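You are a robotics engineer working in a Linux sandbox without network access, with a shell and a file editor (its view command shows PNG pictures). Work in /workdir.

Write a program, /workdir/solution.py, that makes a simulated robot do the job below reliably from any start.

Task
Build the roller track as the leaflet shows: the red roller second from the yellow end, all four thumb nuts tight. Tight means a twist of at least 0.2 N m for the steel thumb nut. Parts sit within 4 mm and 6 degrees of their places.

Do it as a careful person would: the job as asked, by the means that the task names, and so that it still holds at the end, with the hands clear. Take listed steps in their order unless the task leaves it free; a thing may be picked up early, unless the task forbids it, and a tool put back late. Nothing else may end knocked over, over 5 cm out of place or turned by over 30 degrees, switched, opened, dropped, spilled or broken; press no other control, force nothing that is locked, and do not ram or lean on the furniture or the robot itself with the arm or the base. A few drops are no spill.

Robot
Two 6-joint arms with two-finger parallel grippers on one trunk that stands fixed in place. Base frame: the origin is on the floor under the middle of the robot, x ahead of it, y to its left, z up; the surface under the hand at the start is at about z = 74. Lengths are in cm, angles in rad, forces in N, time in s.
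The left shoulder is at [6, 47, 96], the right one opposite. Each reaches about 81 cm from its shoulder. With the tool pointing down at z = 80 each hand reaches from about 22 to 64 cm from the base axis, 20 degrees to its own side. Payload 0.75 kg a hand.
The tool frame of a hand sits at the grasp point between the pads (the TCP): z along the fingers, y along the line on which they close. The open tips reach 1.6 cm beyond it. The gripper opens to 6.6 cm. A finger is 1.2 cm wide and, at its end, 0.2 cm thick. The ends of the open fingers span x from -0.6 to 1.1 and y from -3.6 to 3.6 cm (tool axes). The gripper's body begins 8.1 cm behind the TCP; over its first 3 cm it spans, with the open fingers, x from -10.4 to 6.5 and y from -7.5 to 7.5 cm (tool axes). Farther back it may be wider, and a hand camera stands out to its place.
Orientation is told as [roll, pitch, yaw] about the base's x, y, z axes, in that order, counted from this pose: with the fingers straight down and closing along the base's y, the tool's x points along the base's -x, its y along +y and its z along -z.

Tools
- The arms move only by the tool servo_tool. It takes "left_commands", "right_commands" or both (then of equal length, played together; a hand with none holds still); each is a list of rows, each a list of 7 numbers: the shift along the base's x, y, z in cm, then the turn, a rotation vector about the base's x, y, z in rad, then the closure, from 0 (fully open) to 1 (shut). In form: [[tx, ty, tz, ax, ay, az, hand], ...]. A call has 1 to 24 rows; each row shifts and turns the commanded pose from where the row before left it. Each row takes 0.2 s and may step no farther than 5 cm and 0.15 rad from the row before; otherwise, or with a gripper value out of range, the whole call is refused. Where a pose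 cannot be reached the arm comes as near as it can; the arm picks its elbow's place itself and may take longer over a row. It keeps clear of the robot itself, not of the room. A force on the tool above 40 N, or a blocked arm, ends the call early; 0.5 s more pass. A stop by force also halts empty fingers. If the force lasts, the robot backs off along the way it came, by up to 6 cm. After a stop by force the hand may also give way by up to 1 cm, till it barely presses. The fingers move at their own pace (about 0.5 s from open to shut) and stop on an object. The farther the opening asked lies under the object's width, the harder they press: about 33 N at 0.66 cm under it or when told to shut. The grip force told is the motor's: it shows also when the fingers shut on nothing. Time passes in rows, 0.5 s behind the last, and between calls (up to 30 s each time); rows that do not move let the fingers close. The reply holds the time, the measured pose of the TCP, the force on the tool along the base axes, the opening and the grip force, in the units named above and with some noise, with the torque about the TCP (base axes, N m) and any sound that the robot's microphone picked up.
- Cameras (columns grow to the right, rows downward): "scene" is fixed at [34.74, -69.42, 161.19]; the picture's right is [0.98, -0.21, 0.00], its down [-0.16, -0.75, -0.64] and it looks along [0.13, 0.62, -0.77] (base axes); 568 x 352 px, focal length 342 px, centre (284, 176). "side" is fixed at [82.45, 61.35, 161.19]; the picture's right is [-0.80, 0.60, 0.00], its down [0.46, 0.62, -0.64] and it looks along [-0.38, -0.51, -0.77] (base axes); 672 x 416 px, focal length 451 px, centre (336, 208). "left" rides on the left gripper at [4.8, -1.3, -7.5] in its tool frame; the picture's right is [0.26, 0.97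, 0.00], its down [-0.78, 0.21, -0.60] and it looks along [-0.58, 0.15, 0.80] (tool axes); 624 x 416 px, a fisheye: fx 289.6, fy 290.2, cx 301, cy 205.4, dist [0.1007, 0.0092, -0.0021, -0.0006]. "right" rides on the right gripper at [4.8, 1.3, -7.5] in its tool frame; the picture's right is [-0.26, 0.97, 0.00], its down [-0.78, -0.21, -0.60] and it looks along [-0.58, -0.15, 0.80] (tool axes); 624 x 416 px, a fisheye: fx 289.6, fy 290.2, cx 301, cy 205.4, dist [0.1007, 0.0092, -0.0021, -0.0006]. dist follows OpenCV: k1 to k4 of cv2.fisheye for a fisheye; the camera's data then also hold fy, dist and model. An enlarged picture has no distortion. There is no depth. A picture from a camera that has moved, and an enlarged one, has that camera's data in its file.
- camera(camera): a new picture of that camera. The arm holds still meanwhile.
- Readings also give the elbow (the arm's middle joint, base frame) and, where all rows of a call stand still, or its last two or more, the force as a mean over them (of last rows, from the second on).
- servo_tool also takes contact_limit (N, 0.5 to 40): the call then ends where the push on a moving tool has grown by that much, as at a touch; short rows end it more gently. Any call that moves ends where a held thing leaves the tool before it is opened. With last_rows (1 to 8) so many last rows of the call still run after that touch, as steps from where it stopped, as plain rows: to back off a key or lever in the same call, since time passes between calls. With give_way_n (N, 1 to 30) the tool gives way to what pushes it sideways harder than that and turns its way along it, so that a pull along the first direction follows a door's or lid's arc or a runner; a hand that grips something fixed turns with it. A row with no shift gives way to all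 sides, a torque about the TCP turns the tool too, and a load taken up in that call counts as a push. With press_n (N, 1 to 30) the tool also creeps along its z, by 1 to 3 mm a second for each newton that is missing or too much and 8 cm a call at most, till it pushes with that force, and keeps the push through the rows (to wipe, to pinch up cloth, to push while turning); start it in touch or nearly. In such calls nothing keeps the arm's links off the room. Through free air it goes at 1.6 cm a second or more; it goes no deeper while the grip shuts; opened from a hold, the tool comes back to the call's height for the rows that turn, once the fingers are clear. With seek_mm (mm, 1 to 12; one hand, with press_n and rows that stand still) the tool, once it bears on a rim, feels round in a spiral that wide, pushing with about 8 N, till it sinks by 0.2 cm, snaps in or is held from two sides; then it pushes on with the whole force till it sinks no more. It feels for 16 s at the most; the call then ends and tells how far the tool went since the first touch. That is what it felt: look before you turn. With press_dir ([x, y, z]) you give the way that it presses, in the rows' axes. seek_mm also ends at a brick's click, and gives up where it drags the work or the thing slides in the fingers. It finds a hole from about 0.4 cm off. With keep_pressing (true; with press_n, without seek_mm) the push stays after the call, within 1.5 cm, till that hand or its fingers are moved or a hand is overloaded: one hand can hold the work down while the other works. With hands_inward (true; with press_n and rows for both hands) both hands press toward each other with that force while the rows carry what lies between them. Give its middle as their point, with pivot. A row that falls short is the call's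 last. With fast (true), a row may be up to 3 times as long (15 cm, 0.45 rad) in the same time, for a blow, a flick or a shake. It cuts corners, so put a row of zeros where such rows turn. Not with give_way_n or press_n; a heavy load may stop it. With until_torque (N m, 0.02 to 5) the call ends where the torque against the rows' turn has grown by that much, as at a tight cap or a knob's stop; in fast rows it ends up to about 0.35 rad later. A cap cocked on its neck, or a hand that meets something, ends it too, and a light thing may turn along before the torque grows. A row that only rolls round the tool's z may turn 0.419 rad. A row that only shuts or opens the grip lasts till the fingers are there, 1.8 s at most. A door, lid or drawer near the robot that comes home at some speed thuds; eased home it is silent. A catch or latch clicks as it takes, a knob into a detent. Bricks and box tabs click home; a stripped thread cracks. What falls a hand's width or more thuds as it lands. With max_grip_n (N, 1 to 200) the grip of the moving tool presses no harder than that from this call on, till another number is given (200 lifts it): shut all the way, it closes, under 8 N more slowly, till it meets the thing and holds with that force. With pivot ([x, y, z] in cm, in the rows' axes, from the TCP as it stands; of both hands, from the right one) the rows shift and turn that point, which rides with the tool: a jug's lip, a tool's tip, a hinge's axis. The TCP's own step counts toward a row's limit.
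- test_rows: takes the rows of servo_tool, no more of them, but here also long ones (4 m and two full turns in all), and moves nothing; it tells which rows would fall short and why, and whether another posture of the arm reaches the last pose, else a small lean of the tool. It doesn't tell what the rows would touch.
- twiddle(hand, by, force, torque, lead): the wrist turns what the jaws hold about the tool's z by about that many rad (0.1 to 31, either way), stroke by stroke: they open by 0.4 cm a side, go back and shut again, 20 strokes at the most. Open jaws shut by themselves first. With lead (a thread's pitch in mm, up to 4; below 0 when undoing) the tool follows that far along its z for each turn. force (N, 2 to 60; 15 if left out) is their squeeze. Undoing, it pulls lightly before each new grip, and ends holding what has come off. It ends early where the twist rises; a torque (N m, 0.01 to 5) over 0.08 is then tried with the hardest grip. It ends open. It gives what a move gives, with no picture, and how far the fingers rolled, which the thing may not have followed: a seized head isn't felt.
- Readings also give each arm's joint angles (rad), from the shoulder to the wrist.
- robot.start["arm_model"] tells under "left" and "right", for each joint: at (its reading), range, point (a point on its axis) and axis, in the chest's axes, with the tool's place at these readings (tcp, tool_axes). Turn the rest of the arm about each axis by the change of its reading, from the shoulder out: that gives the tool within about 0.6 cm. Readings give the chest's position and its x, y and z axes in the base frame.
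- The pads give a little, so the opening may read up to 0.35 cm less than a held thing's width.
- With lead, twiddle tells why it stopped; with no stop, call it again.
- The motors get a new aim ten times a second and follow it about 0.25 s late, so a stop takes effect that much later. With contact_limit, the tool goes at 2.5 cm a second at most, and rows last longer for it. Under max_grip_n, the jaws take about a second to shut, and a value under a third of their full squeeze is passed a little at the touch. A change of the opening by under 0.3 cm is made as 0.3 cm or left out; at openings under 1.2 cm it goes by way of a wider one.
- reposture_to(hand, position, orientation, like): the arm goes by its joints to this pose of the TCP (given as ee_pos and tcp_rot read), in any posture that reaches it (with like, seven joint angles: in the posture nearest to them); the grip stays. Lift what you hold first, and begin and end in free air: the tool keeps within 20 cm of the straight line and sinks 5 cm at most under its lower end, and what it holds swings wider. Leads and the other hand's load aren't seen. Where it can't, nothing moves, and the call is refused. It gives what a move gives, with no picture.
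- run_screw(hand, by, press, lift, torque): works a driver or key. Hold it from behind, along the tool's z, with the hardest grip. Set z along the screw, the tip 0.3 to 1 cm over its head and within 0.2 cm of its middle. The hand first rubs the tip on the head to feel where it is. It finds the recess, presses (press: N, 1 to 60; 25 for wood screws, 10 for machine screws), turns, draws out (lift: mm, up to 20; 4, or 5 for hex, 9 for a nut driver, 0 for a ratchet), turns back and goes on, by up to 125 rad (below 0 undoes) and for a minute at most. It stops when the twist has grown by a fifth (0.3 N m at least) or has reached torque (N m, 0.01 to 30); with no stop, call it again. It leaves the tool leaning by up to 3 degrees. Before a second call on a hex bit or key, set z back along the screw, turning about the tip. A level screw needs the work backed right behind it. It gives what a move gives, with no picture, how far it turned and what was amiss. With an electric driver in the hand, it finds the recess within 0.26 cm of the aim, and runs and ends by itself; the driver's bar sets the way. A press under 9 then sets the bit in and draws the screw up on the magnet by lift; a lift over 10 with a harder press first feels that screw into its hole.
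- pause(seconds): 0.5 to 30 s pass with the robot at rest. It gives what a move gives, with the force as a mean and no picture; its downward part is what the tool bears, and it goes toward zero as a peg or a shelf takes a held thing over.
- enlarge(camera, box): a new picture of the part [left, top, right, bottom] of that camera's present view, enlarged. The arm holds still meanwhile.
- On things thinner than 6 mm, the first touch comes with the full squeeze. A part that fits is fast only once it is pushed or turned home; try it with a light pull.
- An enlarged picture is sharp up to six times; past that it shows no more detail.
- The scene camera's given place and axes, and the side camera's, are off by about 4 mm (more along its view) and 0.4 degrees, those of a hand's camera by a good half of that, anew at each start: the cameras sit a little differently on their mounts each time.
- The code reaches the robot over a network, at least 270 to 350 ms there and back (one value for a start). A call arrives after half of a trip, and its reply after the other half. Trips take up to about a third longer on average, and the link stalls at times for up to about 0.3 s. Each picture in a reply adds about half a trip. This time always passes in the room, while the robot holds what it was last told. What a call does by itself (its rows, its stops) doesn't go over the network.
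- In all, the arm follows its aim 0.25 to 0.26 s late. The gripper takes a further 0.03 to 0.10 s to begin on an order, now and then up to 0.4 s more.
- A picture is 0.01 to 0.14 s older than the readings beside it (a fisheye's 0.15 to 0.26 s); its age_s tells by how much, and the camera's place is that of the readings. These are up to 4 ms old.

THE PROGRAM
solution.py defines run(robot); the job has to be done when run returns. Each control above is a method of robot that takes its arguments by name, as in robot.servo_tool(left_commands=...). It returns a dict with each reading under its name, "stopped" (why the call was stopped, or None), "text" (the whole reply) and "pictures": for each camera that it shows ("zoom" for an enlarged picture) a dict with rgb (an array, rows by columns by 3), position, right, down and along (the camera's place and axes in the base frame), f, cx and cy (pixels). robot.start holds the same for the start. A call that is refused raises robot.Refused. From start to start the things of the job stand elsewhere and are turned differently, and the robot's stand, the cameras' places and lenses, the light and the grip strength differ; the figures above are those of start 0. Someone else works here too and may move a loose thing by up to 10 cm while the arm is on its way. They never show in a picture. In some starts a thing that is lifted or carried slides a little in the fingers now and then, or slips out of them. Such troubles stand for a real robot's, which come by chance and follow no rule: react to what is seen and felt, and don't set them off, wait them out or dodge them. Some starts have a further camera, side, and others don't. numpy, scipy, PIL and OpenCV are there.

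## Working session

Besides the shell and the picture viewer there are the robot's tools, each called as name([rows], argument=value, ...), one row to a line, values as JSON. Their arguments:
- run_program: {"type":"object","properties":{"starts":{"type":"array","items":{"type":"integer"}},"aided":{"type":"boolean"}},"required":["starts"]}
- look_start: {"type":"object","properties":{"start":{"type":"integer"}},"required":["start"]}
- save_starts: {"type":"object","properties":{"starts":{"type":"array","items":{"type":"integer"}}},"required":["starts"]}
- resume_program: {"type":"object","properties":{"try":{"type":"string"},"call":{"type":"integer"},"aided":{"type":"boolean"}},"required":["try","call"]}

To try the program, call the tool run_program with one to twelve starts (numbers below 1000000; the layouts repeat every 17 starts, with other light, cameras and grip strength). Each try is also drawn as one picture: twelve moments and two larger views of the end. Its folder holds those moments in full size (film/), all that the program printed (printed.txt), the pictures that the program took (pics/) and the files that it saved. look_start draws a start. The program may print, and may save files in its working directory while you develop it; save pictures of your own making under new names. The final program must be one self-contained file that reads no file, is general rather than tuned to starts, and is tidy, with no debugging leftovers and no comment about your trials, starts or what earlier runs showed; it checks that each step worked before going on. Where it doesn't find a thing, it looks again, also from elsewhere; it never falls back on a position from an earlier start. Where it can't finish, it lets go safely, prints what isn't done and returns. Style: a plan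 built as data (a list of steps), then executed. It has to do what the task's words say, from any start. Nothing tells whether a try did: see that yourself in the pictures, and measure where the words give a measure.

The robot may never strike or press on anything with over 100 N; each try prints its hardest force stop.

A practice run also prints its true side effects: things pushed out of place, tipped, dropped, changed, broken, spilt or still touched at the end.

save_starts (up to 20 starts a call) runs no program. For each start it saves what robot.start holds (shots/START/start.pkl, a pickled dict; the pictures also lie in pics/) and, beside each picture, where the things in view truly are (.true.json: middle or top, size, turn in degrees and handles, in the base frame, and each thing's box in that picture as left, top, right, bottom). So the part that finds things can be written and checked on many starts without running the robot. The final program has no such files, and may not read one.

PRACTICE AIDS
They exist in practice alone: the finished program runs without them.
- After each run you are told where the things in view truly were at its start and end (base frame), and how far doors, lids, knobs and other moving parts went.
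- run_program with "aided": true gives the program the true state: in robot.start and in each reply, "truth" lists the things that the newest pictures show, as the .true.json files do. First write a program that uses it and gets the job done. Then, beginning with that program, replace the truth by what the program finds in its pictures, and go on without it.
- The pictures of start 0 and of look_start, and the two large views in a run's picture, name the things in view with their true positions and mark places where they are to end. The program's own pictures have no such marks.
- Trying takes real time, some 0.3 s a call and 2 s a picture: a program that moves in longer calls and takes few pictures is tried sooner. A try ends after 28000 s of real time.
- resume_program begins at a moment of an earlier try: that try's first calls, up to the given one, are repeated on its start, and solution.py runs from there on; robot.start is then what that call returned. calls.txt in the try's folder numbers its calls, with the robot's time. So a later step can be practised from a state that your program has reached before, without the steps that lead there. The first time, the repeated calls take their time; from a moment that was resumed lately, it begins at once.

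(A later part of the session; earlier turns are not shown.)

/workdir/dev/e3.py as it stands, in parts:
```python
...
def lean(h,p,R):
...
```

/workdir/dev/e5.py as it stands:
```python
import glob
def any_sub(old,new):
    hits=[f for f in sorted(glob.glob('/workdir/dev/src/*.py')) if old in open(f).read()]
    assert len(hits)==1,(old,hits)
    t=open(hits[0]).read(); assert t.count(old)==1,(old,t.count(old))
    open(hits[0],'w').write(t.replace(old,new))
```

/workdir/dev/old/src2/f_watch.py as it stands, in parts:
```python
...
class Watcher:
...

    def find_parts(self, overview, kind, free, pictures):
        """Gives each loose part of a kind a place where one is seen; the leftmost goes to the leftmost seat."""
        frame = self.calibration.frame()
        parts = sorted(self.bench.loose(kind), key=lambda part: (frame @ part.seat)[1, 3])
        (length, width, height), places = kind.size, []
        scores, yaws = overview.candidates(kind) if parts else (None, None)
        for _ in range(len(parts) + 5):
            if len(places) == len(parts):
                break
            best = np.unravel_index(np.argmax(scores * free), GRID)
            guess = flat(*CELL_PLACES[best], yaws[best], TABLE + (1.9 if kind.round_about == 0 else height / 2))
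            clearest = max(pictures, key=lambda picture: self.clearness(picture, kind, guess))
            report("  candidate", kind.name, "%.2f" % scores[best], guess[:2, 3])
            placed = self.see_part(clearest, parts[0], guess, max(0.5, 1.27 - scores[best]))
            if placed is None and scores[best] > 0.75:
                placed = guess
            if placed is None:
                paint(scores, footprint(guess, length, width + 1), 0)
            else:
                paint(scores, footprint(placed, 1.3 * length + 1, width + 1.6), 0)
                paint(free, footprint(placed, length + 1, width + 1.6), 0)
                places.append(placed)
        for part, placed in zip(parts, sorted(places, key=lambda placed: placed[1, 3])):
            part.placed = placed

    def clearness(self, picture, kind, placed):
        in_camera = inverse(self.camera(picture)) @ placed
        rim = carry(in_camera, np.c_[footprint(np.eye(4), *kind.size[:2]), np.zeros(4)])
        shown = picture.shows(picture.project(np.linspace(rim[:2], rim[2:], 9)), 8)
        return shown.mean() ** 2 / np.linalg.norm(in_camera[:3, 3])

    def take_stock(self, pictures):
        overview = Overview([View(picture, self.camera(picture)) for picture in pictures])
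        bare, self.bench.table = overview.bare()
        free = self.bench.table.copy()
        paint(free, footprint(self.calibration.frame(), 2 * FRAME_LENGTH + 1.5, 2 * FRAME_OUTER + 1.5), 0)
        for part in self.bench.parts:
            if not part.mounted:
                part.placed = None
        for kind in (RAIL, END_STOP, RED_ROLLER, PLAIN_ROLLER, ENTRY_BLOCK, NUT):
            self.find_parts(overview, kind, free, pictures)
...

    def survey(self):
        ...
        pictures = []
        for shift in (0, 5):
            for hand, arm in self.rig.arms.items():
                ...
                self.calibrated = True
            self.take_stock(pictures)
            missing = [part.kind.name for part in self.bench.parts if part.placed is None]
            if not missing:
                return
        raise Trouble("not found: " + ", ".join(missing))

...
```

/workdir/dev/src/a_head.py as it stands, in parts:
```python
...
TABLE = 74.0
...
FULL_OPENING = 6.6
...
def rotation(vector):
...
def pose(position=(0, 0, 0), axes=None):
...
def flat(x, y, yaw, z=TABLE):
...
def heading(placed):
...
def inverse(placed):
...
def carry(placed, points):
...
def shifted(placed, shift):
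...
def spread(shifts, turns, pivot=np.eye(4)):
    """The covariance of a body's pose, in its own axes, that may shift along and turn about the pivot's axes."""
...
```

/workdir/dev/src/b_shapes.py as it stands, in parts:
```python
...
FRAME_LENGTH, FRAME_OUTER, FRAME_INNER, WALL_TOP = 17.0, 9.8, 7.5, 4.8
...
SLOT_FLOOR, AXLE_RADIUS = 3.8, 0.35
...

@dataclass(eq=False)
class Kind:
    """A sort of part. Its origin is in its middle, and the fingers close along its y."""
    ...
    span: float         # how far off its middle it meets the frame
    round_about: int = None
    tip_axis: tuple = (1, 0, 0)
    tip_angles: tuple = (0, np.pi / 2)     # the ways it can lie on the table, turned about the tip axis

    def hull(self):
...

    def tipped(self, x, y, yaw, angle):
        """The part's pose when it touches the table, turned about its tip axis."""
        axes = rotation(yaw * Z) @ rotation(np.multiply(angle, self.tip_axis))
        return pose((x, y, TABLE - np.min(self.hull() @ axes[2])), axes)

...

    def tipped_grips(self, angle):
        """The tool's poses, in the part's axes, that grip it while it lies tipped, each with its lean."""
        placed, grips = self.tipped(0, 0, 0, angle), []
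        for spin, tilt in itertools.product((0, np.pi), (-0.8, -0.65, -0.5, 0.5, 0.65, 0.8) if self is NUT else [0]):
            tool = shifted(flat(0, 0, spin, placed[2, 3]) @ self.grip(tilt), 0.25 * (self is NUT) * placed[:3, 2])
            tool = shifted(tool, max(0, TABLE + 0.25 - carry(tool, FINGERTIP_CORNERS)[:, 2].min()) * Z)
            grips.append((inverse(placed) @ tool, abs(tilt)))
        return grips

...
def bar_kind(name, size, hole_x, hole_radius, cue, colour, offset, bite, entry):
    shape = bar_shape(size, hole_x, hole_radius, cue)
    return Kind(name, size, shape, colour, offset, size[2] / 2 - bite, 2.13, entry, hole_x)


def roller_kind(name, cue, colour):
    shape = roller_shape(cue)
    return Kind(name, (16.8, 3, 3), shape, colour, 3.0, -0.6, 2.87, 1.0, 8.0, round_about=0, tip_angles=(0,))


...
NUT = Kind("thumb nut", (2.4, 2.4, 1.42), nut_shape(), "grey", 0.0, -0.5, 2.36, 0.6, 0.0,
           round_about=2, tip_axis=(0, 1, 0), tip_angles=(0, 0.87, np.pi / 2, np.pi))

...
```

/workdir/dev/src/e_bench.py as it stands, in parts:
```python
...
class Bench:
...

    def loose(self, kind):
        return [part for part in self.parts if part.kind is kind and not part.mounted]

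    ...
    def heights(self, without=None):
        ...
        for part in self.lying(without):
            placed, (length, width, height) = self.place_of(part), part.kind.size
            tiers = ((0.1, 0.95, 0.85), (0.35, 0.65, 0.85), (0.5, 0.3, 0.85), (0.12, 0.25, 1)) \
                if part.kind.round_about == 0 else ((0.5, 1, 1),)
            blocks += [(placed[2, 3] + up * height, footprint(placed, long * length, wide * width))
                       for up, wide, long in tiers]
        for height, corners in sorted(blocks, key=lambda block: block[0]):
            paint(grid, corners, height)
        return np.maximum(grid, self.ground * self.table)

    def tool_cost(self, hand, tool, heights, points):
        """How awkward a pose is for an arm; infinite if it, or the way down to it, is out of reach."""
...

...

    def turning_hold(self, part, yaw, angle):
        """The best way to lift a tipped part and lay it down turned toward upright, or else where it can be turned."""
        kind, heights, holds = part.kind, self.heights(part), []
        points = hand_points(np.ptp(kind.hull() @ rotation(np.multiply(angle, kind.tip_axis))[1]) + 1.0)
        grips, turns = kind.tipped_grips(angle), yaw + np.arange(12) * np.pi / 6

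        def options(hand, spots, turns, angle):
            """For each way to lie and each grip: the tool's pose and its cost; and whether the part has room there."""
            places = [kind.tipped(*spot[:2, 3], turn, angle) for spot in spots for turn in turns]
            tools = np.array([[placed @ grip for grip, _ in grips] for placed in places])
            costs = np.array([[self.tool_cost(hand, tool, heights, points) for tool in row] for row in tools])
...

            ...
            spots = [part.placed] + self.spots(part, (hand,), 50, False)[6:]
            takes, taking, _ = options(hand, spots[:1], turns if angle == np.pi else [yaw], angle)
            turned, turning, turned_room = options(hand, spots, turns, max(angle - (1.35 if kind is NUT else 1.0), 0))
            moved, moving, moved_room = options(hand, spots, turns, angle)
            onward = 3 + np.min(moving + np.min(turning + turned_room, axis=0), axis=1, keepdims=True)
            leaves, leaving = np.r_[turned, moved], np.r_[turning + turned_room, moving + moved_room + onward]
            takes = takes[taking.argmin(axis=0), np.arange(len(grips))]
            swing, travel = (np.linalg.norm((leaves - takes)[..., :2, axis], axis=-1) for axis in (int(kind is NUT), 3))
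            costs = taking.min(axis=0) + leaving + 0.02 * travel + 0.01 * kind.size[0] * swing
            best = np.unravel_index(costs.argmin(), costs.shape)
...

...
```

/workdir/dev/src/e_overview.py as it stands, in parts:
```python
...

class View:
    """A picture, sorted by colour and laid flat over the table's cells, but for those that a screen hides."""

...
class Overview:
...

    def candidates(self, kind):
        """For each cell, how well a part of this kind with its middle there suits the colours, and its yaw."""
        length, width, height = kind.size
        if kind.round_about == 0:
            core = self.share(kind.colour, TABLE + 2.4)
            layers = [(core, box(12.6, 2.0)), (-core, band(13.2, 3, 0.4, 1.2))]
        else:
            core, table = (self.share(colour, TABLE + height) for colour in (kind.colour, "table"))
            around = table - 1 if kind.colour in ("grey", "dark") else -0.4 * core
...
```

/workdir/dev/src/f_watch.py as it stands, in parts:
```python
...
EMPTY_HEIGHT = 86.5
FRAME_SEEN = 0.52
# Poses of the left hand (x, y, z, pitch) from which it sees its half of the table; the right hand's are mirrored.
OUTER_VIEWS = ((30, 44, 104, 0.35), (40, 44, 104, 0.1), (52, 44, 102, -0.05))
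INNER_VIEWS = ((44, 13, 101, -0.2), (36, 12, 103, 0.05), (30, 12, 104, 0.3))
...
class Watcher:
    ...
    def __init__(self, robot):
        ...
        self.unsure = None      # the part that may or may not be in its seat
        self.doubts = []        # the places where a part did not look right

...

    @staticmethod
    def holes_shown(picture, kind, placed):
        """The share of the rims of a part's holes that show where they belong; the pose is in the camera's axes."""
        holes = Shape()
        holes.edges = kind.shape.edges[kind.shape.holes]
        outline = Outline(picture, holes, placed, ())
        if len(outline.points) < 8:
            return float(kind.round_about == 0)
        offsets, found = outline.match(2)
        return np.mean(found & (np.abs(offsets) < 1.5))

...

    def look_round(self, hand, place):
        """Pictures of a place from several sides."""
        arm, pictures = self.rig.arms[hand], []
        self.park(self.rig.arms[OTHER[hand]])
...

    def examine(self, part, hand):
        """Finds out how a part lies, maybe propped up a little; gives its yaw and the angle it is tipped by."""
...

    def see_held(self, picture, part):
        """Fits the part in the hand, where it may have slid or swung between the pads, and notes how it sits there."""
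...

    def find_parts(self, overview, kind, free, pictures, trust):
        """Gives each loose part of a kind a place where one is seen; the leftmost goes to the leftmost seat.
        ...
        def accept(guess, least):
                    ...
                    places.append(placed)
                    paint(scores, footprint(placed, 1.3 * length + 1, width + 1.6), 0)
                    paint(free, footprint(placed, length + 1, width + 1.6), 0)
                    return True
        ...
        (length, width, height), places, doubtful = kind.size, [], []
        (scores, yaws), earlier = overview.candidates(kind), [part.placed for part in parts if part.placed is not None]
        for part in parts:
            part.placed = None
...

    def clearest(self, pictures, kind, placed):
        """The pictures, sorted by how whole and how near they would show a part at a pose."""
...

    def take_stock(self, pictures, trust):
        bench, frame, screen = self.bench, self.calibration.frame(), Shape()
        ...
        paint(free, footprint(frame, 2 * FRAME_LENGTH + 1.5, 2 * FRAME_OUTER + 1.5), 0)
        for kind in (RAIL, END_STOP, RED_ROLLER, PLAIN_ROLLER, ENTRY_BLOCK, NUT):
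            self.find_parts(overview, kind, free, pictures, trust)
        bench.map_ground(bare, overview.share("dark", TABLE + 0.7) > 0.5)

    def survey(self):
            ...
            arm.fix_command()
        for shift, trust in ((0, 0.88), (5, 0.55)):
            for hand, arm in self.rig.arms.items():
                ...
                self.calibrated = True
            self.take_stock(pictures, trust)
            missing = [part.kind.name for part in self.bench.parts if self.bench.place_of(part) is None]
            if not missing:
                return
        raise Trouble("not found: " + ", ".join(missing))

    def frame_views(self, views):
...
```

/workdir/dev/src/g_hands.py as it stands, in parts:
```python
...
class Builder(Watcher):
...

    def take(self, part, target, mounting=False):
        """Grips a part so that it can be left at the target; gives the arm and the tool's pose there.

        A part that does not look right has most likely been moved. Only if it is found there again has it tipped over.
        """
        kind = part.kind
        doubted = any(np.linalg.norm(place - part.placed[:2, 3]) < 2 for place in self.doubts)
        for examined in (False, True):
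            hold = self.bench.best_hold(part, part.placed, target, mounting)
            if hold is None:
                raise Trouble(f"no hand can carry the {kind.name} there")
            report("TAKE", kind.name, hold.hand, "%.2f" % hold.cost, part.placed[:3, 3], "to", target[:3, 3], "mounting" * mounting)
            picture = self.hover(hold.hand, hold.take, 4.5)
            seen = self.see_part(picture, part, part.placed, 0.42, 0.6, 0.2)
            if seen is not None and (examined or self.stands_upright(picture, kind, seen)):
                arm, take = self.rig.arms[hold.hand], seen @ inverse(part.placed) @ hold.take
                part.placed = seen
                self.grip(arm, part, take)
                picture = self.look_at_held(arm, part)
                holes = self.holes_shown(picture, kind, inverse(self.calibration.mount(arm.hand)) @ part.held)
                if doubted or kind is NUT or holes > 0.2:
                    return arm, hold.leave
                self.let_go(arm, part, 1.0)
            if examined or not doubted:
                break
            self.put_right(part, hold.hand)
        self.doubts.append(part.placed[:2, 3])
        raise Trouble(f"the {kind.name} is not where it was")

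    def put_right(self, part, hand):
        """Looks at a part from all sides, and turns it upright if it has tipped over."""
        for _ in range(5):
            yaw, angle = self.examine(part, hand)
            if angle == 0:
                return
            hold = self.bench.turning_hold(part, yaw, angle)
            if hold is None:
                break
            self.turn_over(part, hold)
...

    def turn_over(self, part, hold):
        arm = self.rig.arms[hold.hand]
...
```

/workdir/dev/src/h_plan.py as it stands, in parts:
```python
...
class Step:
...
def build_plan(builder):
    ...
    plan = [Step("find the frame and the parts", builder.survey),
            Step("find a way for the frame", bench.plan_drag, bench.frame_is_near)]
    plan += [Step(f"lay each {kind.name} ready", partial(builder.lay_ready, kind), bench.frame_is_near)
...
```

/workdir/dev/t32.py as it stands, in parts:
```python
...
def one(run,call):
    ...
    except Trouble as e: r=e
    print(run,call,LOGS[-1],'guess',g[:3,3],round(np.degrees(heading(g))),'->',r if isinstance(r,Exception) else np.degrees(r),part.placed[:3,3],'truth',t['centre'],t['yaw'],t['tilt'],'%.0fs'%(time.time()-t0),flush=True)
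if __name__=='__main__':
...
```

```bash
cd /workdir/dev; cat > p.py <<'E'
from e5 import any_sub
any_sub('''@dataclass(eq=False)
class Kind:''','''# Ways to lie on the table, as rotation vectors.
UPRIGHT, ON_SIDE, ON_END, FLIPPED = (0, 0, 0), (np.pi / 2, 0, 0), (0, -np.pi / 2, 0), (0, np.pi, 0)


@dataclass(eq=False)
class Kind:''')
any_sub('''    round_about: int = None
    tip_axis: tuple = (1, 0, 0)
    tip_angles: tuple = (0, np.pi / 2)     # the ways it can lie on the table, turned about the tip axis
''','''    righting: dict      # the ways it can lie tipped, each with the way to lay it down so that it gets nearer to upright
    round_about: int = None
''')
any_sub('''    def tipped(self, x, y, yaw, angle):
        """The part's pose when it touches the table, turned about its tip axis."""
        axes = rotation(yaw * Z) @ rotation(np.multiply(angle, self.tip_axis))
''','''    def tipped(self, x, y, yaw, lie):
        """The part's pose when it touches the table in this way."""
        axes = rotation(yaw * Z) @ rotation(lie)
''')
any_sub('''    def tipped_grips(self, angle):
        """The tool's poses, in the part's axes, that grip it while it lies tipped, each with its lean."""
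        placed, grips = self.tipped(0, 0, 0, angle), []
        for spin, tilt in itertools.product((0, np.pi), (-0.8, -0.65, -0.5, 0.5, 0.65, 0.8) if self is NUT else [0]):
            tool = flat(0, 0, spin, placed[2, 3]) @ self.grip(tilt, self.offset)
            tool = shifted(tool, 0.25 * (self is NUT) * placed[:3, 2])
''','''    def tipped_grips(self, lie):
        """The tool's poses, in the part's axes, that grip it while it lies tipped, each with its lean."""
        placed, grips, upended = self.tipped(0, 0, 0, lie), [], ON_END in (lie, self.righting.get(lie))
        tilts = (-0.8, -0.65, -0.5, 0.5, 0.65, 0.8) if self is NUT or upended else [0]
        for spin, tilt in itertools.product((0, np.pi), tilts):
            tool = flat(0, 0, spin, placed[2, 3]) @ self.grip(tilt, self.offset)
            tool = shifted(tool, 0.25 * (self is NUT) * placed[:3, 2] + upended * (3.5 * placed[:3, 0] - Z))
''')
any_sub('''    return Kind(name, size, shape, colour, offset, size[2] / 2 - bite, 2.13, entry, hole_x)
''','''    righting = {ON_SIDE: (0.57, 0, 0)} if size[2] < 3 else {ON_SIDE: ON_END, ON_END: UPRIGHT}
    return Kind(name, size, shape, colour, offset, size[2] / 2 - bite, 2.13, entry, hole_x, righting)
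''')
any_sub("2.87, 1.0, 8.0, round_about=0, tip_angles=(0,))","2.87, 1.0, 8.0, {}, round_about=0)")
any_sub('''           round_about=2, tip_axis=(0, 1, 0), tip_angles=(0, 0.87, np.pi / 2, np.pi))''',
'''           {(0, 0.87, 0): UPRIGHT, (0, np.pi / 2, 0): (0, 0.22, 0), FLIPPED: (0, 1.79, 0)}, round_about=2)''')
any_sub('''            placed, (length, width, height) = self.place_of(part), part.kind.size
            tiers = ((0.1, 0.95, 0.85), (0.35, 0.65, 0.85), (0.5, 0.3, 0.85), (0.12, 0.25, 1)) \\
                if part.kind.round_about == 0 else ((0.5, 1, 1),)
            blocks += [(placed[2, 3] + up * height, footprint(placed, long * length, wide * width))
                       for up, wide, long in tiers]
''','''            placed, (length, width, height) = self.place_of(part), part.kind.size
            if part.kind.round_about == 0:
                blocks += [(placed[2, 3] + up * height, footprint(placed, long * length, wide * width)) for
                           up, wide, long in ((0.1, 0.95, 0.85), (0.35, 0.65, 0.85), (0.5, 0.3, 0.85), (0.12, 0.25, 1))]
            else:
                hull = carry(placed, part.kind.hull())
                blocks.append((hull[:, 2].max(), hull[:, :2]))
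''')
any_sub('''    def tool_cost(self, hand, tool, heights, points):''','''    @staticmethod
    def propped(kind, placed, heights):
        """The pose in which a long part, let down over a place, comes to rest on what stands there."""
        along, slopes = np.linspace(-0.5, 0.5, 50) * kind.size[0], np.linspace(-0.4, 0.4, 81)
        under = cell_values(heights, carry(placed, along[:, None] * X)) - TABLE
        rises = np.max(under - slopes[:, None] * along, axis=1)
        pitch = rotation(np.cross(placed[:3, 0], Z) * np.arctan(slopes[rises.argmin()]))
        return pose(placed[:3, 3] + rises.min() * Z, pitch @ placed[:3, :3])

    def tool_cost(self, hand, tool, heights, points):''')
any_sub('''    def turning_hold(self, part, yaw, angle):
        """The best way to lift a tipped part and lay it down turned toward upright, or else where it can be turned."""
        kind, heights, holds = part.kind, self.heights(part), []
        points = hand_points(np.ptp(kind.hull() @ rotation(np.multiply(angle, kind.tip_axis))[1]) + 1.0)
        grips, turns = kind.tipped_grips(angle), yaw + np.arange(12) * np.pi / 6

        def options(hand, spots, turns, angle):
            """For each way to lie and each grip: the tool's pose and its cost; and whether the part has room there."""
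            places = [kind.tipped(*spot[:2, 3], turn, angle) for spot in spots for turn in turns]
''','''    def turning_hold(self, part, lie):
        """The best way to lift a tipped part and lay it down turned toward upright, or else where it can be turned."""
        kind, heights, holds, tip = part.kind, self.heights(part), [], pose(axes=rotation(lie))
        points, grips = hand_points(np.ptp(kind.hull() @ tip[1, :3]) + 1.0), kind.tipped_grips(lie)
        level, turns = part.placed @ inverse(tip), np.arange(12) * np.pi / 6
        alike = [level @ flat(0, 0, turn, 0) @ tip for turn in turns[::1 if lie == FLIPPED else 12 if kind is NUT else 6]]

        def laid(spots, lie):
            return [kind.tipped(*spot[:2, 3], heading(level) + turn, lie) for spot in spots for turn in turns]

        def options(hand, places):
            """For each place and each grip: the tool's pose and its cost; and whether the part has room there."""
''')
any_sub('''            takes, taking, _ = options(hand, spots[:1], turns if angle == np.pi else [yaw], angle)
            turned, turning, turned_room = options(hand, spots, turns, max(angle - (1.35 if kind is NUT else 1.0), 0))
            moved, moving, moved_room = options(hand, spots, turns, angle)
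''','''            takes, taking, _ = options(hand, alike)
            turned, turning, turned_room = options(hand, laid(spots, kind.righting.get(lie, UPRIGHT)))
            moved, moving, moved_room = options(hand, laid(spots, lie))
''')
any_sub('''            swing, travel = (np.linalg.norm((leaves - takes)[..., :2, axis], axis=-1) for axis in (int(kind is NUT), 3))
''','''            swing, travel = (np.linalg.norm((leaves - takes)[..., :2, axis], axis=-1) for axis in (pivot, 3))
''')
any_sub('''        def laid(spots, lie):''','''        pivot = int(len(grips) > 2)

        def laid(spots, lie):''')
import re
t=open('src/f_watch.py').read()
a=t.index("    def examine(self, part, hand):"); b=t.index("    def see_held(")
t=t[:a]+'''    def guesses(self, part):
        """The ways in which a part may lie near its place: each with a pose, and that pose's covariance."""
        kind, heights, reach = part.kind, self.bench.heights(part), part.kind.size[0] / 2
        for lie in (UPRIGHT, *(lie for lie in kind.righting if lie != ON_END)):
            if kind is NUT:
                count = 1 if lie in (UPRIGHT, FLIPPED) else 12
                places = [kind.tipped(*part.placed[:2, 3], turn * np.pi / 6, lie) for turn in range(count)]
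                shifts, turns = (0.6, 0.6, 0.12), (0.01, 0.01, 0.2 if count > 1 else 0.03)
            else:
                places = [kind.tipped(*carry(flat(*part.placed[:2, 3], heading(part.placed)), aside * Y)[:2],
                                      heading(part.placed) + swing / reach, lie)
                          for aside in (-1.3, 0, 1.3) for swing in (-2, -1, 0, 1, 2)]
                raised = [self.bench.propped(kind, placed, heights) for placed in places]
                places += [placed for placed in raised if placed[2, 3] > places[0][2, 3] + PROPPED]
                shifts, turns = (1.2, 0.6, 0.3), (0.12, 0.3 / reach, 0.5 / reach)
            for placed in places:
                yield lie, placed, spread(shifts, turns, inverse(pose(axes=rotation(lie))))

    def examine(self, part, hand):
        """Finds out where a part lies, and tells in which way."""
        pictures = self.look_round(hand, part.placed[:3, 3])
        kind, views = part.kind, [inverse(self.camera(picture)) for picture in pictures]
        options, scored = [], []
        for (lie, guess, looseness), (picture, view) in itertools.product(self.guesses(part), zip(pictures, views)):
            fit = search_shape(picture, kind.shape, view @ guess, looseness, draws=800, tries=2)
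            options.append((fit.quality, lie, inverse(view) @ fit.placed))
        for _, lie, placed in sorted(options, key=lambda option: -option[0])[:60]:
            fits = [fit_shape(picture, kind.shape, view @ placed, spread(0.1, 0.03), (3, 2, 1.5))
                    for picture, view in zip(pictures, views)]
            holes = max(self.holes_shown(picture, kind, fit.placed) for picture, fit in zip(pictures, fits))
            scored.append((np.mean([fit.quality for fit in fits]) - 0.4 * (lie == UPRIGHT) * (1 - holes), lie, placed))
        quality, lie, placed = max(scored, key=lambda option: option[0])
        report("  examine", kind.name, ["%.2f" % max([q for q, b, _ in scored if a == b], default=0) for a in (UPRIGHT, *kind.righting)], placed[:3, 3], 100 * placed[2, :3])
        if quality < (0.4 if kind is NUT else 0.58):
            raise Trouble(f"the {kind.name} is not where it was")
        level = kind.tipped(*placed[:2, 3], heading(placed @ inverse(pose(axes=rotation(lie)))), lie)
        part.placed = kind.upright(placed) if placed[2, 3] > level[2, 3] + PROPPED else level
        return lie

'''+t[b:]
t=t.replace("FRAME_SEEN = 0.52\n","FRAME_SEEN = 0.52\nPROPPED = 0.8\n")
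open('src/f_watch.py','w').write(t)
any_sub('''        """Looks at a part from all sides, and turns it upright if it has tipped over."""
        for _ in range(5):
            yaw, angle = self.examine(part, hand)
            if angle == 0:
                return
            hold = self.bench.turning_hold(part, yaw, angle)
''','''        """Looks at a part from all sides, and sets it upright on the table if it has tipped over or is propped up."""
        for _ in range(6):
            lie = ON_END if part.kind is END_STOP and part.placed[2, 0] > 0.9 else self.examine(part, hand)
            if lie == UPRIGHT and part.placed[2, 3] < TABLE + part.kind.size[2] / 2 + PROPPED:
                return
            hold = self.bench.turning_hold(part, lie)
''')
any_sub('''        self.hover(hold.hand, hold.take, 4.5)
        self.grip(arm, part, hold.take)
        self.carry_to''','''        self.hover(hold.hand, hold.take, 6.0)
        self.grip(arm, part, hold.take)
        self.carry_to''')
E
python p.py; sed -i "s/else np.degrees(r),part.placed\[:3,3\]/else np.degrees(r),part.placed[:3,3],round(np.degrees(heading(part.placed)))/" t32.py; python t32.py
```

```text
027_start1006 628   examine entry block ['0.01', '0.79'] [ 40.14 -32.02  75.35] [-0.65 97.6  21.77] guess [ 40.  -32.   75.3] 25 -> [90.  0.  0.] [ 40.14 -32.02  75.1 ] 17 truth [40.1, -32.2, 75.4] 107.0 104 9s
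027_start1006 694   examine entry block ['-0.01', '0.78'] [ 40.21 -31.99  75.34] [ 1.32 97.49 22.21] guess [ 40.  -32.   75.3] 25 -> [90.  0.  0.] [ 40.21 -31.99  75.1 ] 17 truth [40.1, -32.2, 75.4] 107.0 104 9s
027_start1006 760   examine entry block ['0.05', '0.76'] [ 40.18 -32.02  75.38] [-0.28 97.55 22.01] guess [ 40.  -32.   75.3] 25 -> [90.  0.  0.] [ 40.18 -32.02  75.1 ] 17 truth [40.1, -32.2, 75.4] 107.0 104 10s
027_start1006 826   examine entry block ['0.01', '0.77'] [ 40.19 -32.03  75.38] [-0.54 97.53 22.08] guess [ 40.  -32.   75.3] 25 -> [90.  0.  0.] [ 40.19 -32.03  75.1 ] 17 truth [40.1, -32.2, 75.4] 107.0 104 10s
027_start437 143   examine rail ['0.50', '0.80'] [30.4  -3.7  75.18] [  0.21 100.     0.14] guess [30.42 -3.76 75.01] 73 -> [90.  0.  0.] [30.4 -3.7 75.1] 73 truth [30.4, -3.6, 75.1] -107.0 90 11s
027_start437 236   examine rail ['0.50', '0.80'] [30.43 -4.07 75.17] [ -0.12 100.    -0.05] guess [30.56 -4.14 74.97] 73 -> [90.  0.  0.] [30.43 -4.07 75.1 ] 73 truth [30.4, -4.0, 75.1] -107.0 90 11s
027_start437 264   examine rail ['0.55', '0.93'] [30.53 -3.94 75.2 ] [-0.03 99.99 -1.4 ] guess [30.5  -3.92 75.1 ] 103 -> [90.  0.  0.] [30.53 -3.94 75.1 ] 103 truth [30.5, -3.8, 75.1] -77.0 90 10s
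027_start437 292   examine rail ['0.97', '0.77'] [ 35.86 -38.04  75.1 ] [ 0.16 -2.18 99.98] guess [ 34.66 -37.45  75.6 ] -107 -> [0. 0. 0.] [ 35.86 -38.04  75.1 ] -105 truth [36.1, -37.8, 75.1] 75.0 180 11s
022_start408 556   examine entry block ['-0.03', '0.86'] [37.52 24.59 75.08] [-0.21 99.97  2.39] guess [37.25 24.25 75.3 ] 135 -> [90.  0.  0.] [37.52 24.59 75.1 ] 134 truth [37.1, 24.9, 75.1] 46.0 90 8s
022_start408 581   examine entry block ['0.96', '0.53'] [40.43 32.73 75.34] [  0.27  -0.85 100.  ] guess [40.66 34.22 75.75] 163 -> [0. 0. 0.] [40.43 32.73 75.3 ] 163 truth [39.9, 33.1, 75.3] 73.0 180 8s
020_start202 182   examine entry block ['-0.00', '0.88'] [37.06 29.23 75.21] [-1.33 99.99 -0.37] guess [37.84 29.86 75.63] -60 -> [90.  0.  0.] [37.06 29.23 75.1 ] -60 truth [36.7, 29.5, 75.1] -154.0 90 8s
020_start202 217   examine entry block ['0.89', '0.50'] [37.97 29.12 75.29] [ 2.53 -1.2  99.96] guess [39.07 29.7  75.66] 120 -> [0. 0. 0.] [37.97 29.12 75.3 ] 118 truth [37.6, 29.4, 75.3] -150.0 0 8s
020_start202 244   examine rail ['-0.10', '0.15'] [29.44 15.93 74.9 ] [ 0.79 99.8   6.27] guess [28.38 14.41 75.58] 148 -> the rail is not where it was [28.38 14.41 75.58] 148 truth [28.8, 16.9, 76.6] -16.0 86 19s
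023_start424 706   examine thumb nut ['0.03', '0.41', '0.54', '0.25'] [44.07 41.36 75.27] [-100.      0.03   -0.12] guess [44.17 41.97 74.7 ] 0 -> [ 0. 90.  0.] [44.07 41.36 75.22] -71 truth [44.8, 41.1, 75.3] 20.0 90 8s
023_start424 732   examine thumb nut ['0.79', '0.32', '0.32', '0.23'] [44.37 41.76 74.73] [  0.25  -0.08 100.  ] guess [44.49 41.46 75.07] -71 -> [0. 0. 0.] [44.37 41.76 74.71] 0 truth [45.0, 41.5, 74.7] 2.0 0 7s
```

```bash
cd /workdir/dev; cat > p.py <<'E'
from e5 import any_sub
any_sub('''        level = kind.tipped(*placed[:2, 3], heading(placed @ inverse(pose(axes=rotation(lie)))), lie)
        part.placed = kind.upright(placed) if placed[2, 3] > level[2, 3] + PROPPED else level
        return lie
''','''        yaw = heading(placed @ inverse(pose(axes=rotation(lie))))
        part.placed = kind.tipped(*placed[:2, 3], yaw, lie) if kind is NUT else kind.upright(placed)
        self.doubts.append(placed[:2, 3])
        return lie

    def in_doubt(self, part):
        return any(np.linalg.norm(place - part.placed[:2, 3]) < 2 for place in self.doubts)
''')
any_sub("PROPPED = 0.8\n","")
any_sub("places[0][2, 3] + PROPPED]","places[0][2, 3] + 0.4]")
any_sub("shifts, turns = (1.2, 0.6, 0.3), (0.12, 0.3 / reach, 0.5 / reach)","shifts, turns = (1.2, 0.6, 0.4), (0.12, 0.4 / reach, 0.5 / reach)")
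any_sub('''    def examine(self, part, hand):
        """Finds out where a part lies, and tells in which way."""
        pictures = self.look_round(hand, part.placed[:3, 3])
''','''    def examine(self, part):
        """Finds out where a part lies, and tells in which way."""
        pictures = self.look_round(part.placed[:3, 3])
''')
any_sub('''    def look_round(self, hand, place):
        """Pictures of a place from several sides."""
''','''    def look_round(self, place):
        """Pictures of a place from several sides."""
        hand = "left" if place[1] > 0 else "right"
''')
any_sub('''        under = cell_values(heights, carry(placed, along[:, None] * X)) - TABLE
''','''        under = cell_values(heights, carry(placed, along[:, None] * X)) - TABLE
        under = under - (kind.round_about == 0) * (np.abs(along) > 7.1) * (1.5 - AXLE_RADIUS)
''')
t=open('src/f_watch.py').read()
a=t.index("    def find_parts("); b=t.index("    def clearest(")
t=t[:a]+'''    def find_parts(self, overview, kind, free, pictures):
        """Gives each loose part of a kind a place where one is seen; the leftmost goes to the leftmost seat.

        Returns the places, with their scores, that have the part's colour but do not show its shape.
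        """
        def accept(guess, least):
            for picture in self.clearest(pictures, kind, guess)[:2 if least <= 0.5 else 1]:
                placed = self.see_part(picture, parts[0], guess, least)
                if placed is not None:
                    places.append(placed)
                    paint(scores, footprint(placed, 1.3 * length + 1, width + 1.6), 0)
                    paint(free, footprint(placed, length + 1, width + 1.6), 0)
                    return True
            return False

        parts = sorted(self.bench.loose(kind), key=lambda part: self.bench.seat_of(part)[1, 3])
        if not parts:
            return []
        (length, width, _), places, leads = kind.size, [], []
        (scores, yaws), earlier = overview.candidates(kind), [part.placed for part in parts if part.placed is not None]
        for part in parts:
            part.placed = None
        for score, guess in best_places(kind, scores, yaws, free, len(parts) + 8):
            report("  candidate", kind.name, "%.2f" % score, guess[:2, 3])
            if not accept(guess, max(0.5, 1.27 - score)):
                leads.append((score, guess))
            if len(places) == len(parts):
                break
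        for guess in earlier:
            if len(places) < len(parts) and cell_values(free, guess[:3, 3]) and guess[2, 2] > 0.9:
                report("  earlier", kind.name, guess[:2, 3])
                accept(guess, 0.65)
        for part, placed in zip(parts, sorted(places, key=lambda placed: placed[1, 3])):
            part.placed = placed
        return leads

    def leads_on_frame(self, kind, pictures):
        """The places, with their scores, where the colour of a part shows that lies on the frame or leans on it."""
        frame, near = self.calibration.frame(), np.zeros(GRID, np.uint8)
        paint(near, footprint(frame, 2 * FRAME_LENGTH + kind.size[0], 2 * FRAME_OUTER + kind.size[0]), 1)
        for y in (-STUD_Y, STUD_Y) if kind is PLAIN_ROLLER else ():
            paint(near, footprint(frame @ pose(y * Y), 2 * FRAME_LENGTH, 4), 0)
        for part in self.bench.lying():
            if part.kind is kind:
                paint(near, footprint(self.bench.place_of(part), kind.size[0], kind.size[1] + 1), 0)
        overview = Overview([View(picture, self.camera(picture)) for picture in pictures])
        return [lead for rise in (2.0, 4.5)
                for lead in best_places(kind, *overview.candidates(kind, rise), near, 2, rise)]

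    def follow_leads(self, part, leads):
        """Takes a close look at the likeliest places for a missing part, which may have fallen and lie in any way."""
        tried = [self.bench.place_of(other)[:2, 3] for other in self.bench.lying() if other.kind is part.kind]
        count = len(tried) + 3
        for score, guess in sorted(leads, key=lambda lead: -lead[0]):
            span = min(np.linalg.norm((guess[:3, 3] - shoulder)[:2]) for shoulder in SHOULDER.values())
            if score > 0.5 and span < 64 and all(np.linalg.norm(guess[:2, 3] - place) > 1.5 for place in tried):
                report("  lead", part.kind.name, "%.2f" % score, guess[:3, 3], round(np.degrees(heading(guess))))
                part.placed = guess
                if self.examine(part) is not None:
                    return
                part.placed = None
                tried.append(guess[:2, 3])
                if len(tried) == count:
                    return

'''+t[b:]
open('src/f_watch.py','w').write(t)
any_sub('''        if quality < (0.4 if kind is NUT else 0.58):
            raise Trouble(f"the {kind.name} is not where it was")
''','''        twins = [self.bench.place_of(other) for other in self.bench.lying(part) if other.kind is kind]
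        if quality < (0.4 if kind is NUT else 0.58) or any(misplacement(kind, placed, twin)[0] < 1.4 for twin in twins):
            return None
''')
any_sub('''"""Finds out where a part lies, and tells in which way."""''','''"""Finds out where a part lies, and tells in which way; None if it is not seen near its place."""''')
any_sub("def take_stock(self, pictures, trust):","def take_stock(self, pictures):")
any_sub('''        for kind in (RAIL, END_STOP, RED_ROLLER, PLAIN_ROLLER, ENTRY_BLOCK, NUT):
            self.find_parts(overview, kind, free, pictures, trust)
        bench.map_ground(bare, overview.share("dark", TABLE + 0.7) > 0.5)
''','''        leads = {kind: self.find_parts(overview, kind, free, pictures)
                 for kind in (RAIL, END_STOP, RED_ROLLER, PLAIN_ROLLER, ENTRY_BLOCK, NUT)}
        dark = overview.share("dark", TABLE + 0.7) > 0.5
        bench.map_ground(bare, dark)
        for part in bench.missing():
            on_frame = [] if part.kind is NUT else self.leads_on_frame(part.kind, pictures)
            self.follow_leads(part, leads[part.kind] + on_frame)
            bench.map_ground(bare, dark)
''')
any_sub("for shift, trust in ((0, 0.88), (5, 0.55)):","for shift in (0, 5):")
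any_sub('''            self.take_stock(pictures, trust)
            missing = [part.kind.name for part in self.bench.parts if self.bench.place_of(part) is None]
            if not missing:
                return
        raise Trouble("not found: " + ", ".join(missing))
''','''            self.take_stock(pictures)
            if not self.bench.missing():
                return
        raise Trouble("not found: " + ", ".join(part.kind.name for part in self.bench.missing()))
''')
any_sub('''    def loose(self, kind):''','''    def missing(self):
        return [part for part in self.parts if self.place_of(part) is None]

    def loose(self, kind):''')
any_sub('''    def candidates(self, kind):
        """For each cell, how well a part of this kind with its middle there suits the colours, and its yaw."""
        length, width, height = kind.size
        if kind.round_about == 0:
            core = self.share(kind.colour, TABLE + 2.4)
''','''    def candidates(self, kind, rise=0.0):
        """For each cell, how well a part of this kind with its middle there suits the colours, and its yaw."""
        length, width, height = kind.size
        if kind.round_about == 0:
            core = self.share(kind.colour, TABLE + rise + 2.4)
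''')
any_sub('''            core, table = (self.share(colour, TABLE + height) for colour in (kind.colour, "table"))''','''            core, table = (self.share(colour, TABLE + rise + height) for colour in (kind.colour, "table"))''')
any_sub('''class View:
''','''def best_places(kind, scores, yaws, free, count, rise=0.0):
    """The free places with the highest scores, one after the other, each with its score."""
    (length, width, height), scores = kind.size, scores.copy()
    for _ in range(count):
        best = np.unravel_index(np.argmax(scores * free), GRID)
        guess = flat(*CELL_PLACES[best], yaws[best], TABLE + rise + (1.9 if kind.round_about == 0 else height / 2))
        yield scores[best], guess
        paint(scores, footprint(guess, 1.3 * length + 0.5, width + 1.3), 0)


class View:
''')
any_sub('''                    paint(scores, footprint(placed, 1.3 * length + 1, width + 1.6), 0)
''','')
any_sub('''        (scores, yaws), earlier = overview.candidates(kind), [part.placed for part in parts if part.placed is not None]
''','''        earlier = [part.placed for part in parts if part.placed is not None]
''')
any_sub("best_places(kind, scores, yaws, free, len(parts) + 8)","best_places(kind, *overview.candidates(kind), free, len(parts) + 8)")
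t=open('src/g_hands.py').read()
a=t.index("    def take(self"); b=t.index("    def turn_over(")
t=t[:a]+'''    def take(self, part, target, mounting=False):
        """Grips a part so that it can be left at the target; gives the arm and the tool's pose there."""
        kind, hold = part.kind, self.bench.best_hold(part, part.placed, target, mounting)
        if hold is None:
            raise Trouble(f"no hand can carry the {kind.name} there")
        report("TAKE", kind.name, hold.hand, "%.2f" % hold.cost, part.placed[:3, 3], "to", target[:3, 3], "mounting" * mounting)
        picture, examined = self.hover(hold.hand, hold.take, 4.5), self.in_doubt(part)
        seen = self.see_part(picture, part, part.placed, 0.42, 0.6, 0.2)
        if seen is not None and (examined or self.stands_upright(picture, kind, seen)):
            arm, take = self.rig.arms[hold.hand], seen @ inverse(part.placed) @ hold.take
            part.placed = seen
            self.grip(arm, part, take)
            picture = self.look_at_held(arm, part)
            holes = self.holes_shown(picture, kind, inverse(self.calibration.mount(arm.hand)) @ part.held)
            if examined or kind is NUT or kind is RAIL and not mounting or holes > 0.2:
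                return arm, hold.leave
            self.let_go(arm, part, 1.0)
        self.doubts.append(part.placed[:2, 3])
        raise Trouble(f"the {kind.name} does not lie as it did")

    def put_right(self, part):
        """Looks at a part from all sides, and turns it upright if it has tipped over."""
        for _ in range(6):
            lie = ON_END if part.kind is END_STOP and part.placed[2, 0] > 0.9 else self.examine(part)
            if lie == UPRIGHT:
                return
            hold = lie and self.bench.turning_hold(part, lie)
            if hold is None:
                break
            self.turn_over(part, hold)
        raise Trouble(f"the {part.kind.name} cannot be set upright")

    def put_all_right(self):
        for part in self.bench.parts:
            if not part.mounted and self.in_doubt(part):
                self.put_right(part)

'''+t[b:]
open('src/g_hands.py','w').write(t)
any_sub('''            Step("find a way for the frame"''','''            Step("set upright what has tipped over", builder.put_all_right),
            Step("find a way for the frame"''')
any_sub("# the places where a part did not look right","# the places where a part needs a close look before it is taken")
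E
python p.py; cat t28.py; cat fk.py | head -60
```

```text
from t25 import *
def one(run):
    b,P,T=first(run); tones=[]; tt=ld.table_tone
    def t2(s): r=tt(s); tones.append(r); return r
    ld.table_tone=t2; LOG=[]; ld.report=lambda *a:LOG.append(a)
    b.take_stock(P,.88); ld.table_tone=tt; tones=np.array(tones); bad=[]
    for p in b.bench.parts:
        cs=[t['centre'] for t in T if sv.NAMES.get(t['name']) is p.kind]
        e=np.nan if p.placed is None or not cs else np.linalg.norm(np.array(cs)-p.placed[:3,3],axis=1).min()
        if not e<1.0: bad.append((p.kind.name,round(float(e),1)))
    c=[float(a[2]) for a in LOG if a[0]=='  candidate']
    sc=Overview([View(p,b.camera(p)) for p in P])
    return run[9:],tones[:6,0].min().round(2),tones[:6,0].max().round(2),tones[6:,0].min().round(2),tones[6:,0].max().round(2),tones[:,1].mean().round(2),len(c),min(c),bad,cv2.resize(showmap(b),None,fx=.5,fy=.5,interpolation=cv2.INTER_AREA)
if __name__=='__main__':
    runs=[r for r in sorted(os.listdir('/workdir/runs')) if r[:3] in('022','023','024')]; ims=[]
    with Pool(2) as p:
        for r in p.imap(one,runs): print(*r[:-1]); ims.append(r[-1])
    cv2.imwrite('/tmp/v.png',np.vstack([np.hstack(ims[i:i+4]) for i in range(0,36,4)]))
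# fake robot that replays the pictures of an unaided run (valid as long as the program looks in the same order)
from ld import *
import ld,json
def rep(*a): print(*a)
ld.report=rep
class Fake:
    class Refused(Exception): pass
    def __init__(s,run):
        n=int(run.split('start')[1]); s.start=pickle.load(open(f'/workdir/shots/{n}/start.pkl','rb')); s.reply=dict(s.start)
        s.files=[f for f in sorted(glob.glob(f'/workdir/runs/{run}/pics/*.png'),key=lambda f:int(f.split('/')[-1].split('_')[0])) if '/000_' not in f]
        s.mount={h:inverse(read_tool(s.start,h))@Picture(s.start['pictures'][h]).camera for h in HANDS}; s.pics=[]
    def move(s,**k): return {**s.reply,'stopped':None}
    servo_tool=reposture_to=move
    def camera(s,camera):
        f=s.files.pop(0); assert camera in f,(f,camera); shot=json.load(open(f[:-4]+'.json')); shot['rgb']=cv2.imread(f)[:,:,::-1].copy()
        T=Picture(shot).camera@inverse(s.mount[camera]); s.reply={**s.reply,camera+'_ee_pos':T[:3,3],camera+'_tcp_rot':Rotation.from_matrix(T[:3,:3]@DOWN).as_euler('xyz')}
        return {**s.reply,'pictures':{camera:shot},'stopped':None}
def showmap(w):
    H=np.maximum(w.bench.heights(),w.bench.ground); im=cv2.applyColorMap((np.clip((H-74)/8,0,1)**.5*255).astype(np.uint8),2); im[w.bench.table==0]//=3
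    return im[::-1,::-1].copy()
if __name__=='__main__':
    b=Builder(Fake(sys.argv[1])); keep=[]
    ts=b.take_stock
    def ts2(P,t): keep.append(list(P)); ts(P,t); print([(p.kind.name,None if p.placed is None else p.placed[:3,3].round(1).tolist()) for p in b.bench.parts])
    b.take_stock=ts2; b.survey(); cv2.imwrite('/tmp/v.png',cv2.resize(showmap(b),None,fx=2,fy=2))
    del b.take_stock
```

```bash
cd /workdir/dev; cat > p.py <<'E'
from e5 import any_sub
any_sub('''    def look_round(self, place):
        """Pictures of a place from several sides."""
        hand = "left" if place[1] > 0 else "right"
        arm, pictures = self.rig.arms[hand], []
''','''    def look_round(self, part):
        """Pictures of a part's place from several sides."""
        place, heights = part.placed[:3, 3], self.bench.heights(part) + part.kind.size[2]
        hand = "left" if place[1] > 0 else "right"
        arm, pictures = self.rig.arms[hand], []
''')
any_sub("self.clear_rise(tool, 5.5) * Z","clear_rise(tool, 5.5, heights) * Z")
any_sub("self.look_round(part.placed[:3, 3])","self.look_round(part)")
any_sub('''    def clear_rise(self, tool, least):
        """How high above a pose the wide open hand clears all things."""
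        points = carry(tool, hand_points(FULL_OPENING + 1))
        return max(least, np.max(cell_values(self.bench.heights(), points) - points[:, 2]) + 1.0)

''','')
any_sub("self.clear_rise(tool, least)","clear_rise(tool, least, self.bench.heights())")
any_sub('''@dataclass
class Hold:''','''def clear_rise(tool, least, heights):
    """How high above a pose the wide open hand clears all things."""
    points = carry(tool, hand_points(FULL_OPENING + 1))
    return max(least, np.max(cell_values(heights, points) - points[:, 2]) + 1.0)


@dataclass
class Hold:''')
E
python p.py; sed -i 's/b.take_stock(P,.88)/b.follow_leads=lambda p,l:print("LEADS",run,p.kind.name,[(round(float(s),2),g[:2,3]) for s,g in l]); b.take_stock(P)/' t28.py; time python t28.py
```

```text
404 -0.41 -0.4 -0.34 -0.32 0.08 14 0.93 []
405 -0.31 -0.29 -0.35 -0.33 0.06 14 0.94 []
406 -0.29 -0.28 -0.31 -0.3 0.06 14 0.94 []
407 -0.35 -0.34 -0.24 -0.23 0.07 14 0.92 []
408 -0.31 -0.29 -0.25 -0.24 0.08 14 0.91 [('red roller', 1.1)]
409 -0.32 -0.31 -0.3 -0.29 0.08 14 0.94 []
410 -0.42 -0.39 -0.34 -0.32 0.08 14 0.94 []
411 -0.35 -0.31 -0.42 -0.41 0.08 14 0.92 []
412 -0.21 -0.16 -0.33 -0.32 0.05 14 0.93 []
413 -0.25 -0.23 -0.24 -0.23 0.07 14 0.9 []
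414 -0.35 -0.33 -0.36 -0.34 0.08 14 0.91 [('red roller', 1.0), ('plain roller', 1.2), ('plain roller', 1.4), ('entry block', 1.1)]
415 -0.22 -0.19 -0.16 -0.15 0.05 14 0.88 []
416 -0.31 -0.28 -0.22 -0.21 0.06 14 0.87 []
417 -0.33 -0.32 -0.39 -0.38 0.08 14 0.95 [('red roller', 1.2), ('plain roller', 1.0), ('plain roller', 1.1), ('plain roller', 1.2), ('plain roller', 1.2), ('end stop', 1.1), ('entry block', 1.1)]
418 -0.2 -0.19 -0.32 -0.29 0.06 14 0.88 []
419 -0.39 -0.37 -0.39 -0.38 0.06 14 0.93 []
420 -0.36 -0.34 -0.38 -0.37 0.07 14 0.88 []
421 -0.33 -0.31 -0.35 -0.34 0.07 14 0.93 []
422 -0.32 -0.29 -0.33 -0.32 0.05 14 0.93 []
423 -0.35 -0.33 -0.33 -0.32 0.06 14 0.94 []
424 -0.35 -0.33 -0.4 -0.38 0.08 14 0.94 []
425 -0.38 -0.34 -0.36 -0.35 0.05 14 0.83 []
426 -0.25 -0.23 -0.27 -0.26 0.05 14 0.94 []
427 -0.25 -0.2 -0.37 -0.36 0.05 14 0.9 []
1000 -0.18 -0.15 -0.36 -0.35 0.09 14 0.94 []
1001 -0.38 -0.34 -0.24 -0.22 0.06 14 0.82 []
1002 -0.33 -0.31 -0.3 -0.29 0.06 14 0.93 []
1003 -0.35 -0.33 -0.29 -0.28 0.06 14 0.94 []
1004 -0.26 -0.25 -0.32 -0.31 0.06 14 0.93 []
1005 -0.42 -0.39 -0.37 -0.36 0.06 14 0.94 []
1006 -0.33 -0.3 -0.34 -0.33 0.08 14 0.94 []
1007 -0.28 -0.22 -0.29 -0.28 0.04 14 0.93 []
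1008 -0.33 -0.32 -0.34 -0.32 0.06 14 0.92 []
1009 -0.31 -0.3 -0.3 -0.29 0.06 14 0.92 []
1010 -0.33 -0.3 -0.29 -0.28 0.05 14 0.91 []
1011 -0.38 -0.36 -0.41 -0.4 0.06 14 0.85 []
real	7m13.967s
user	13m25.180s
sys	0m6.418s
```

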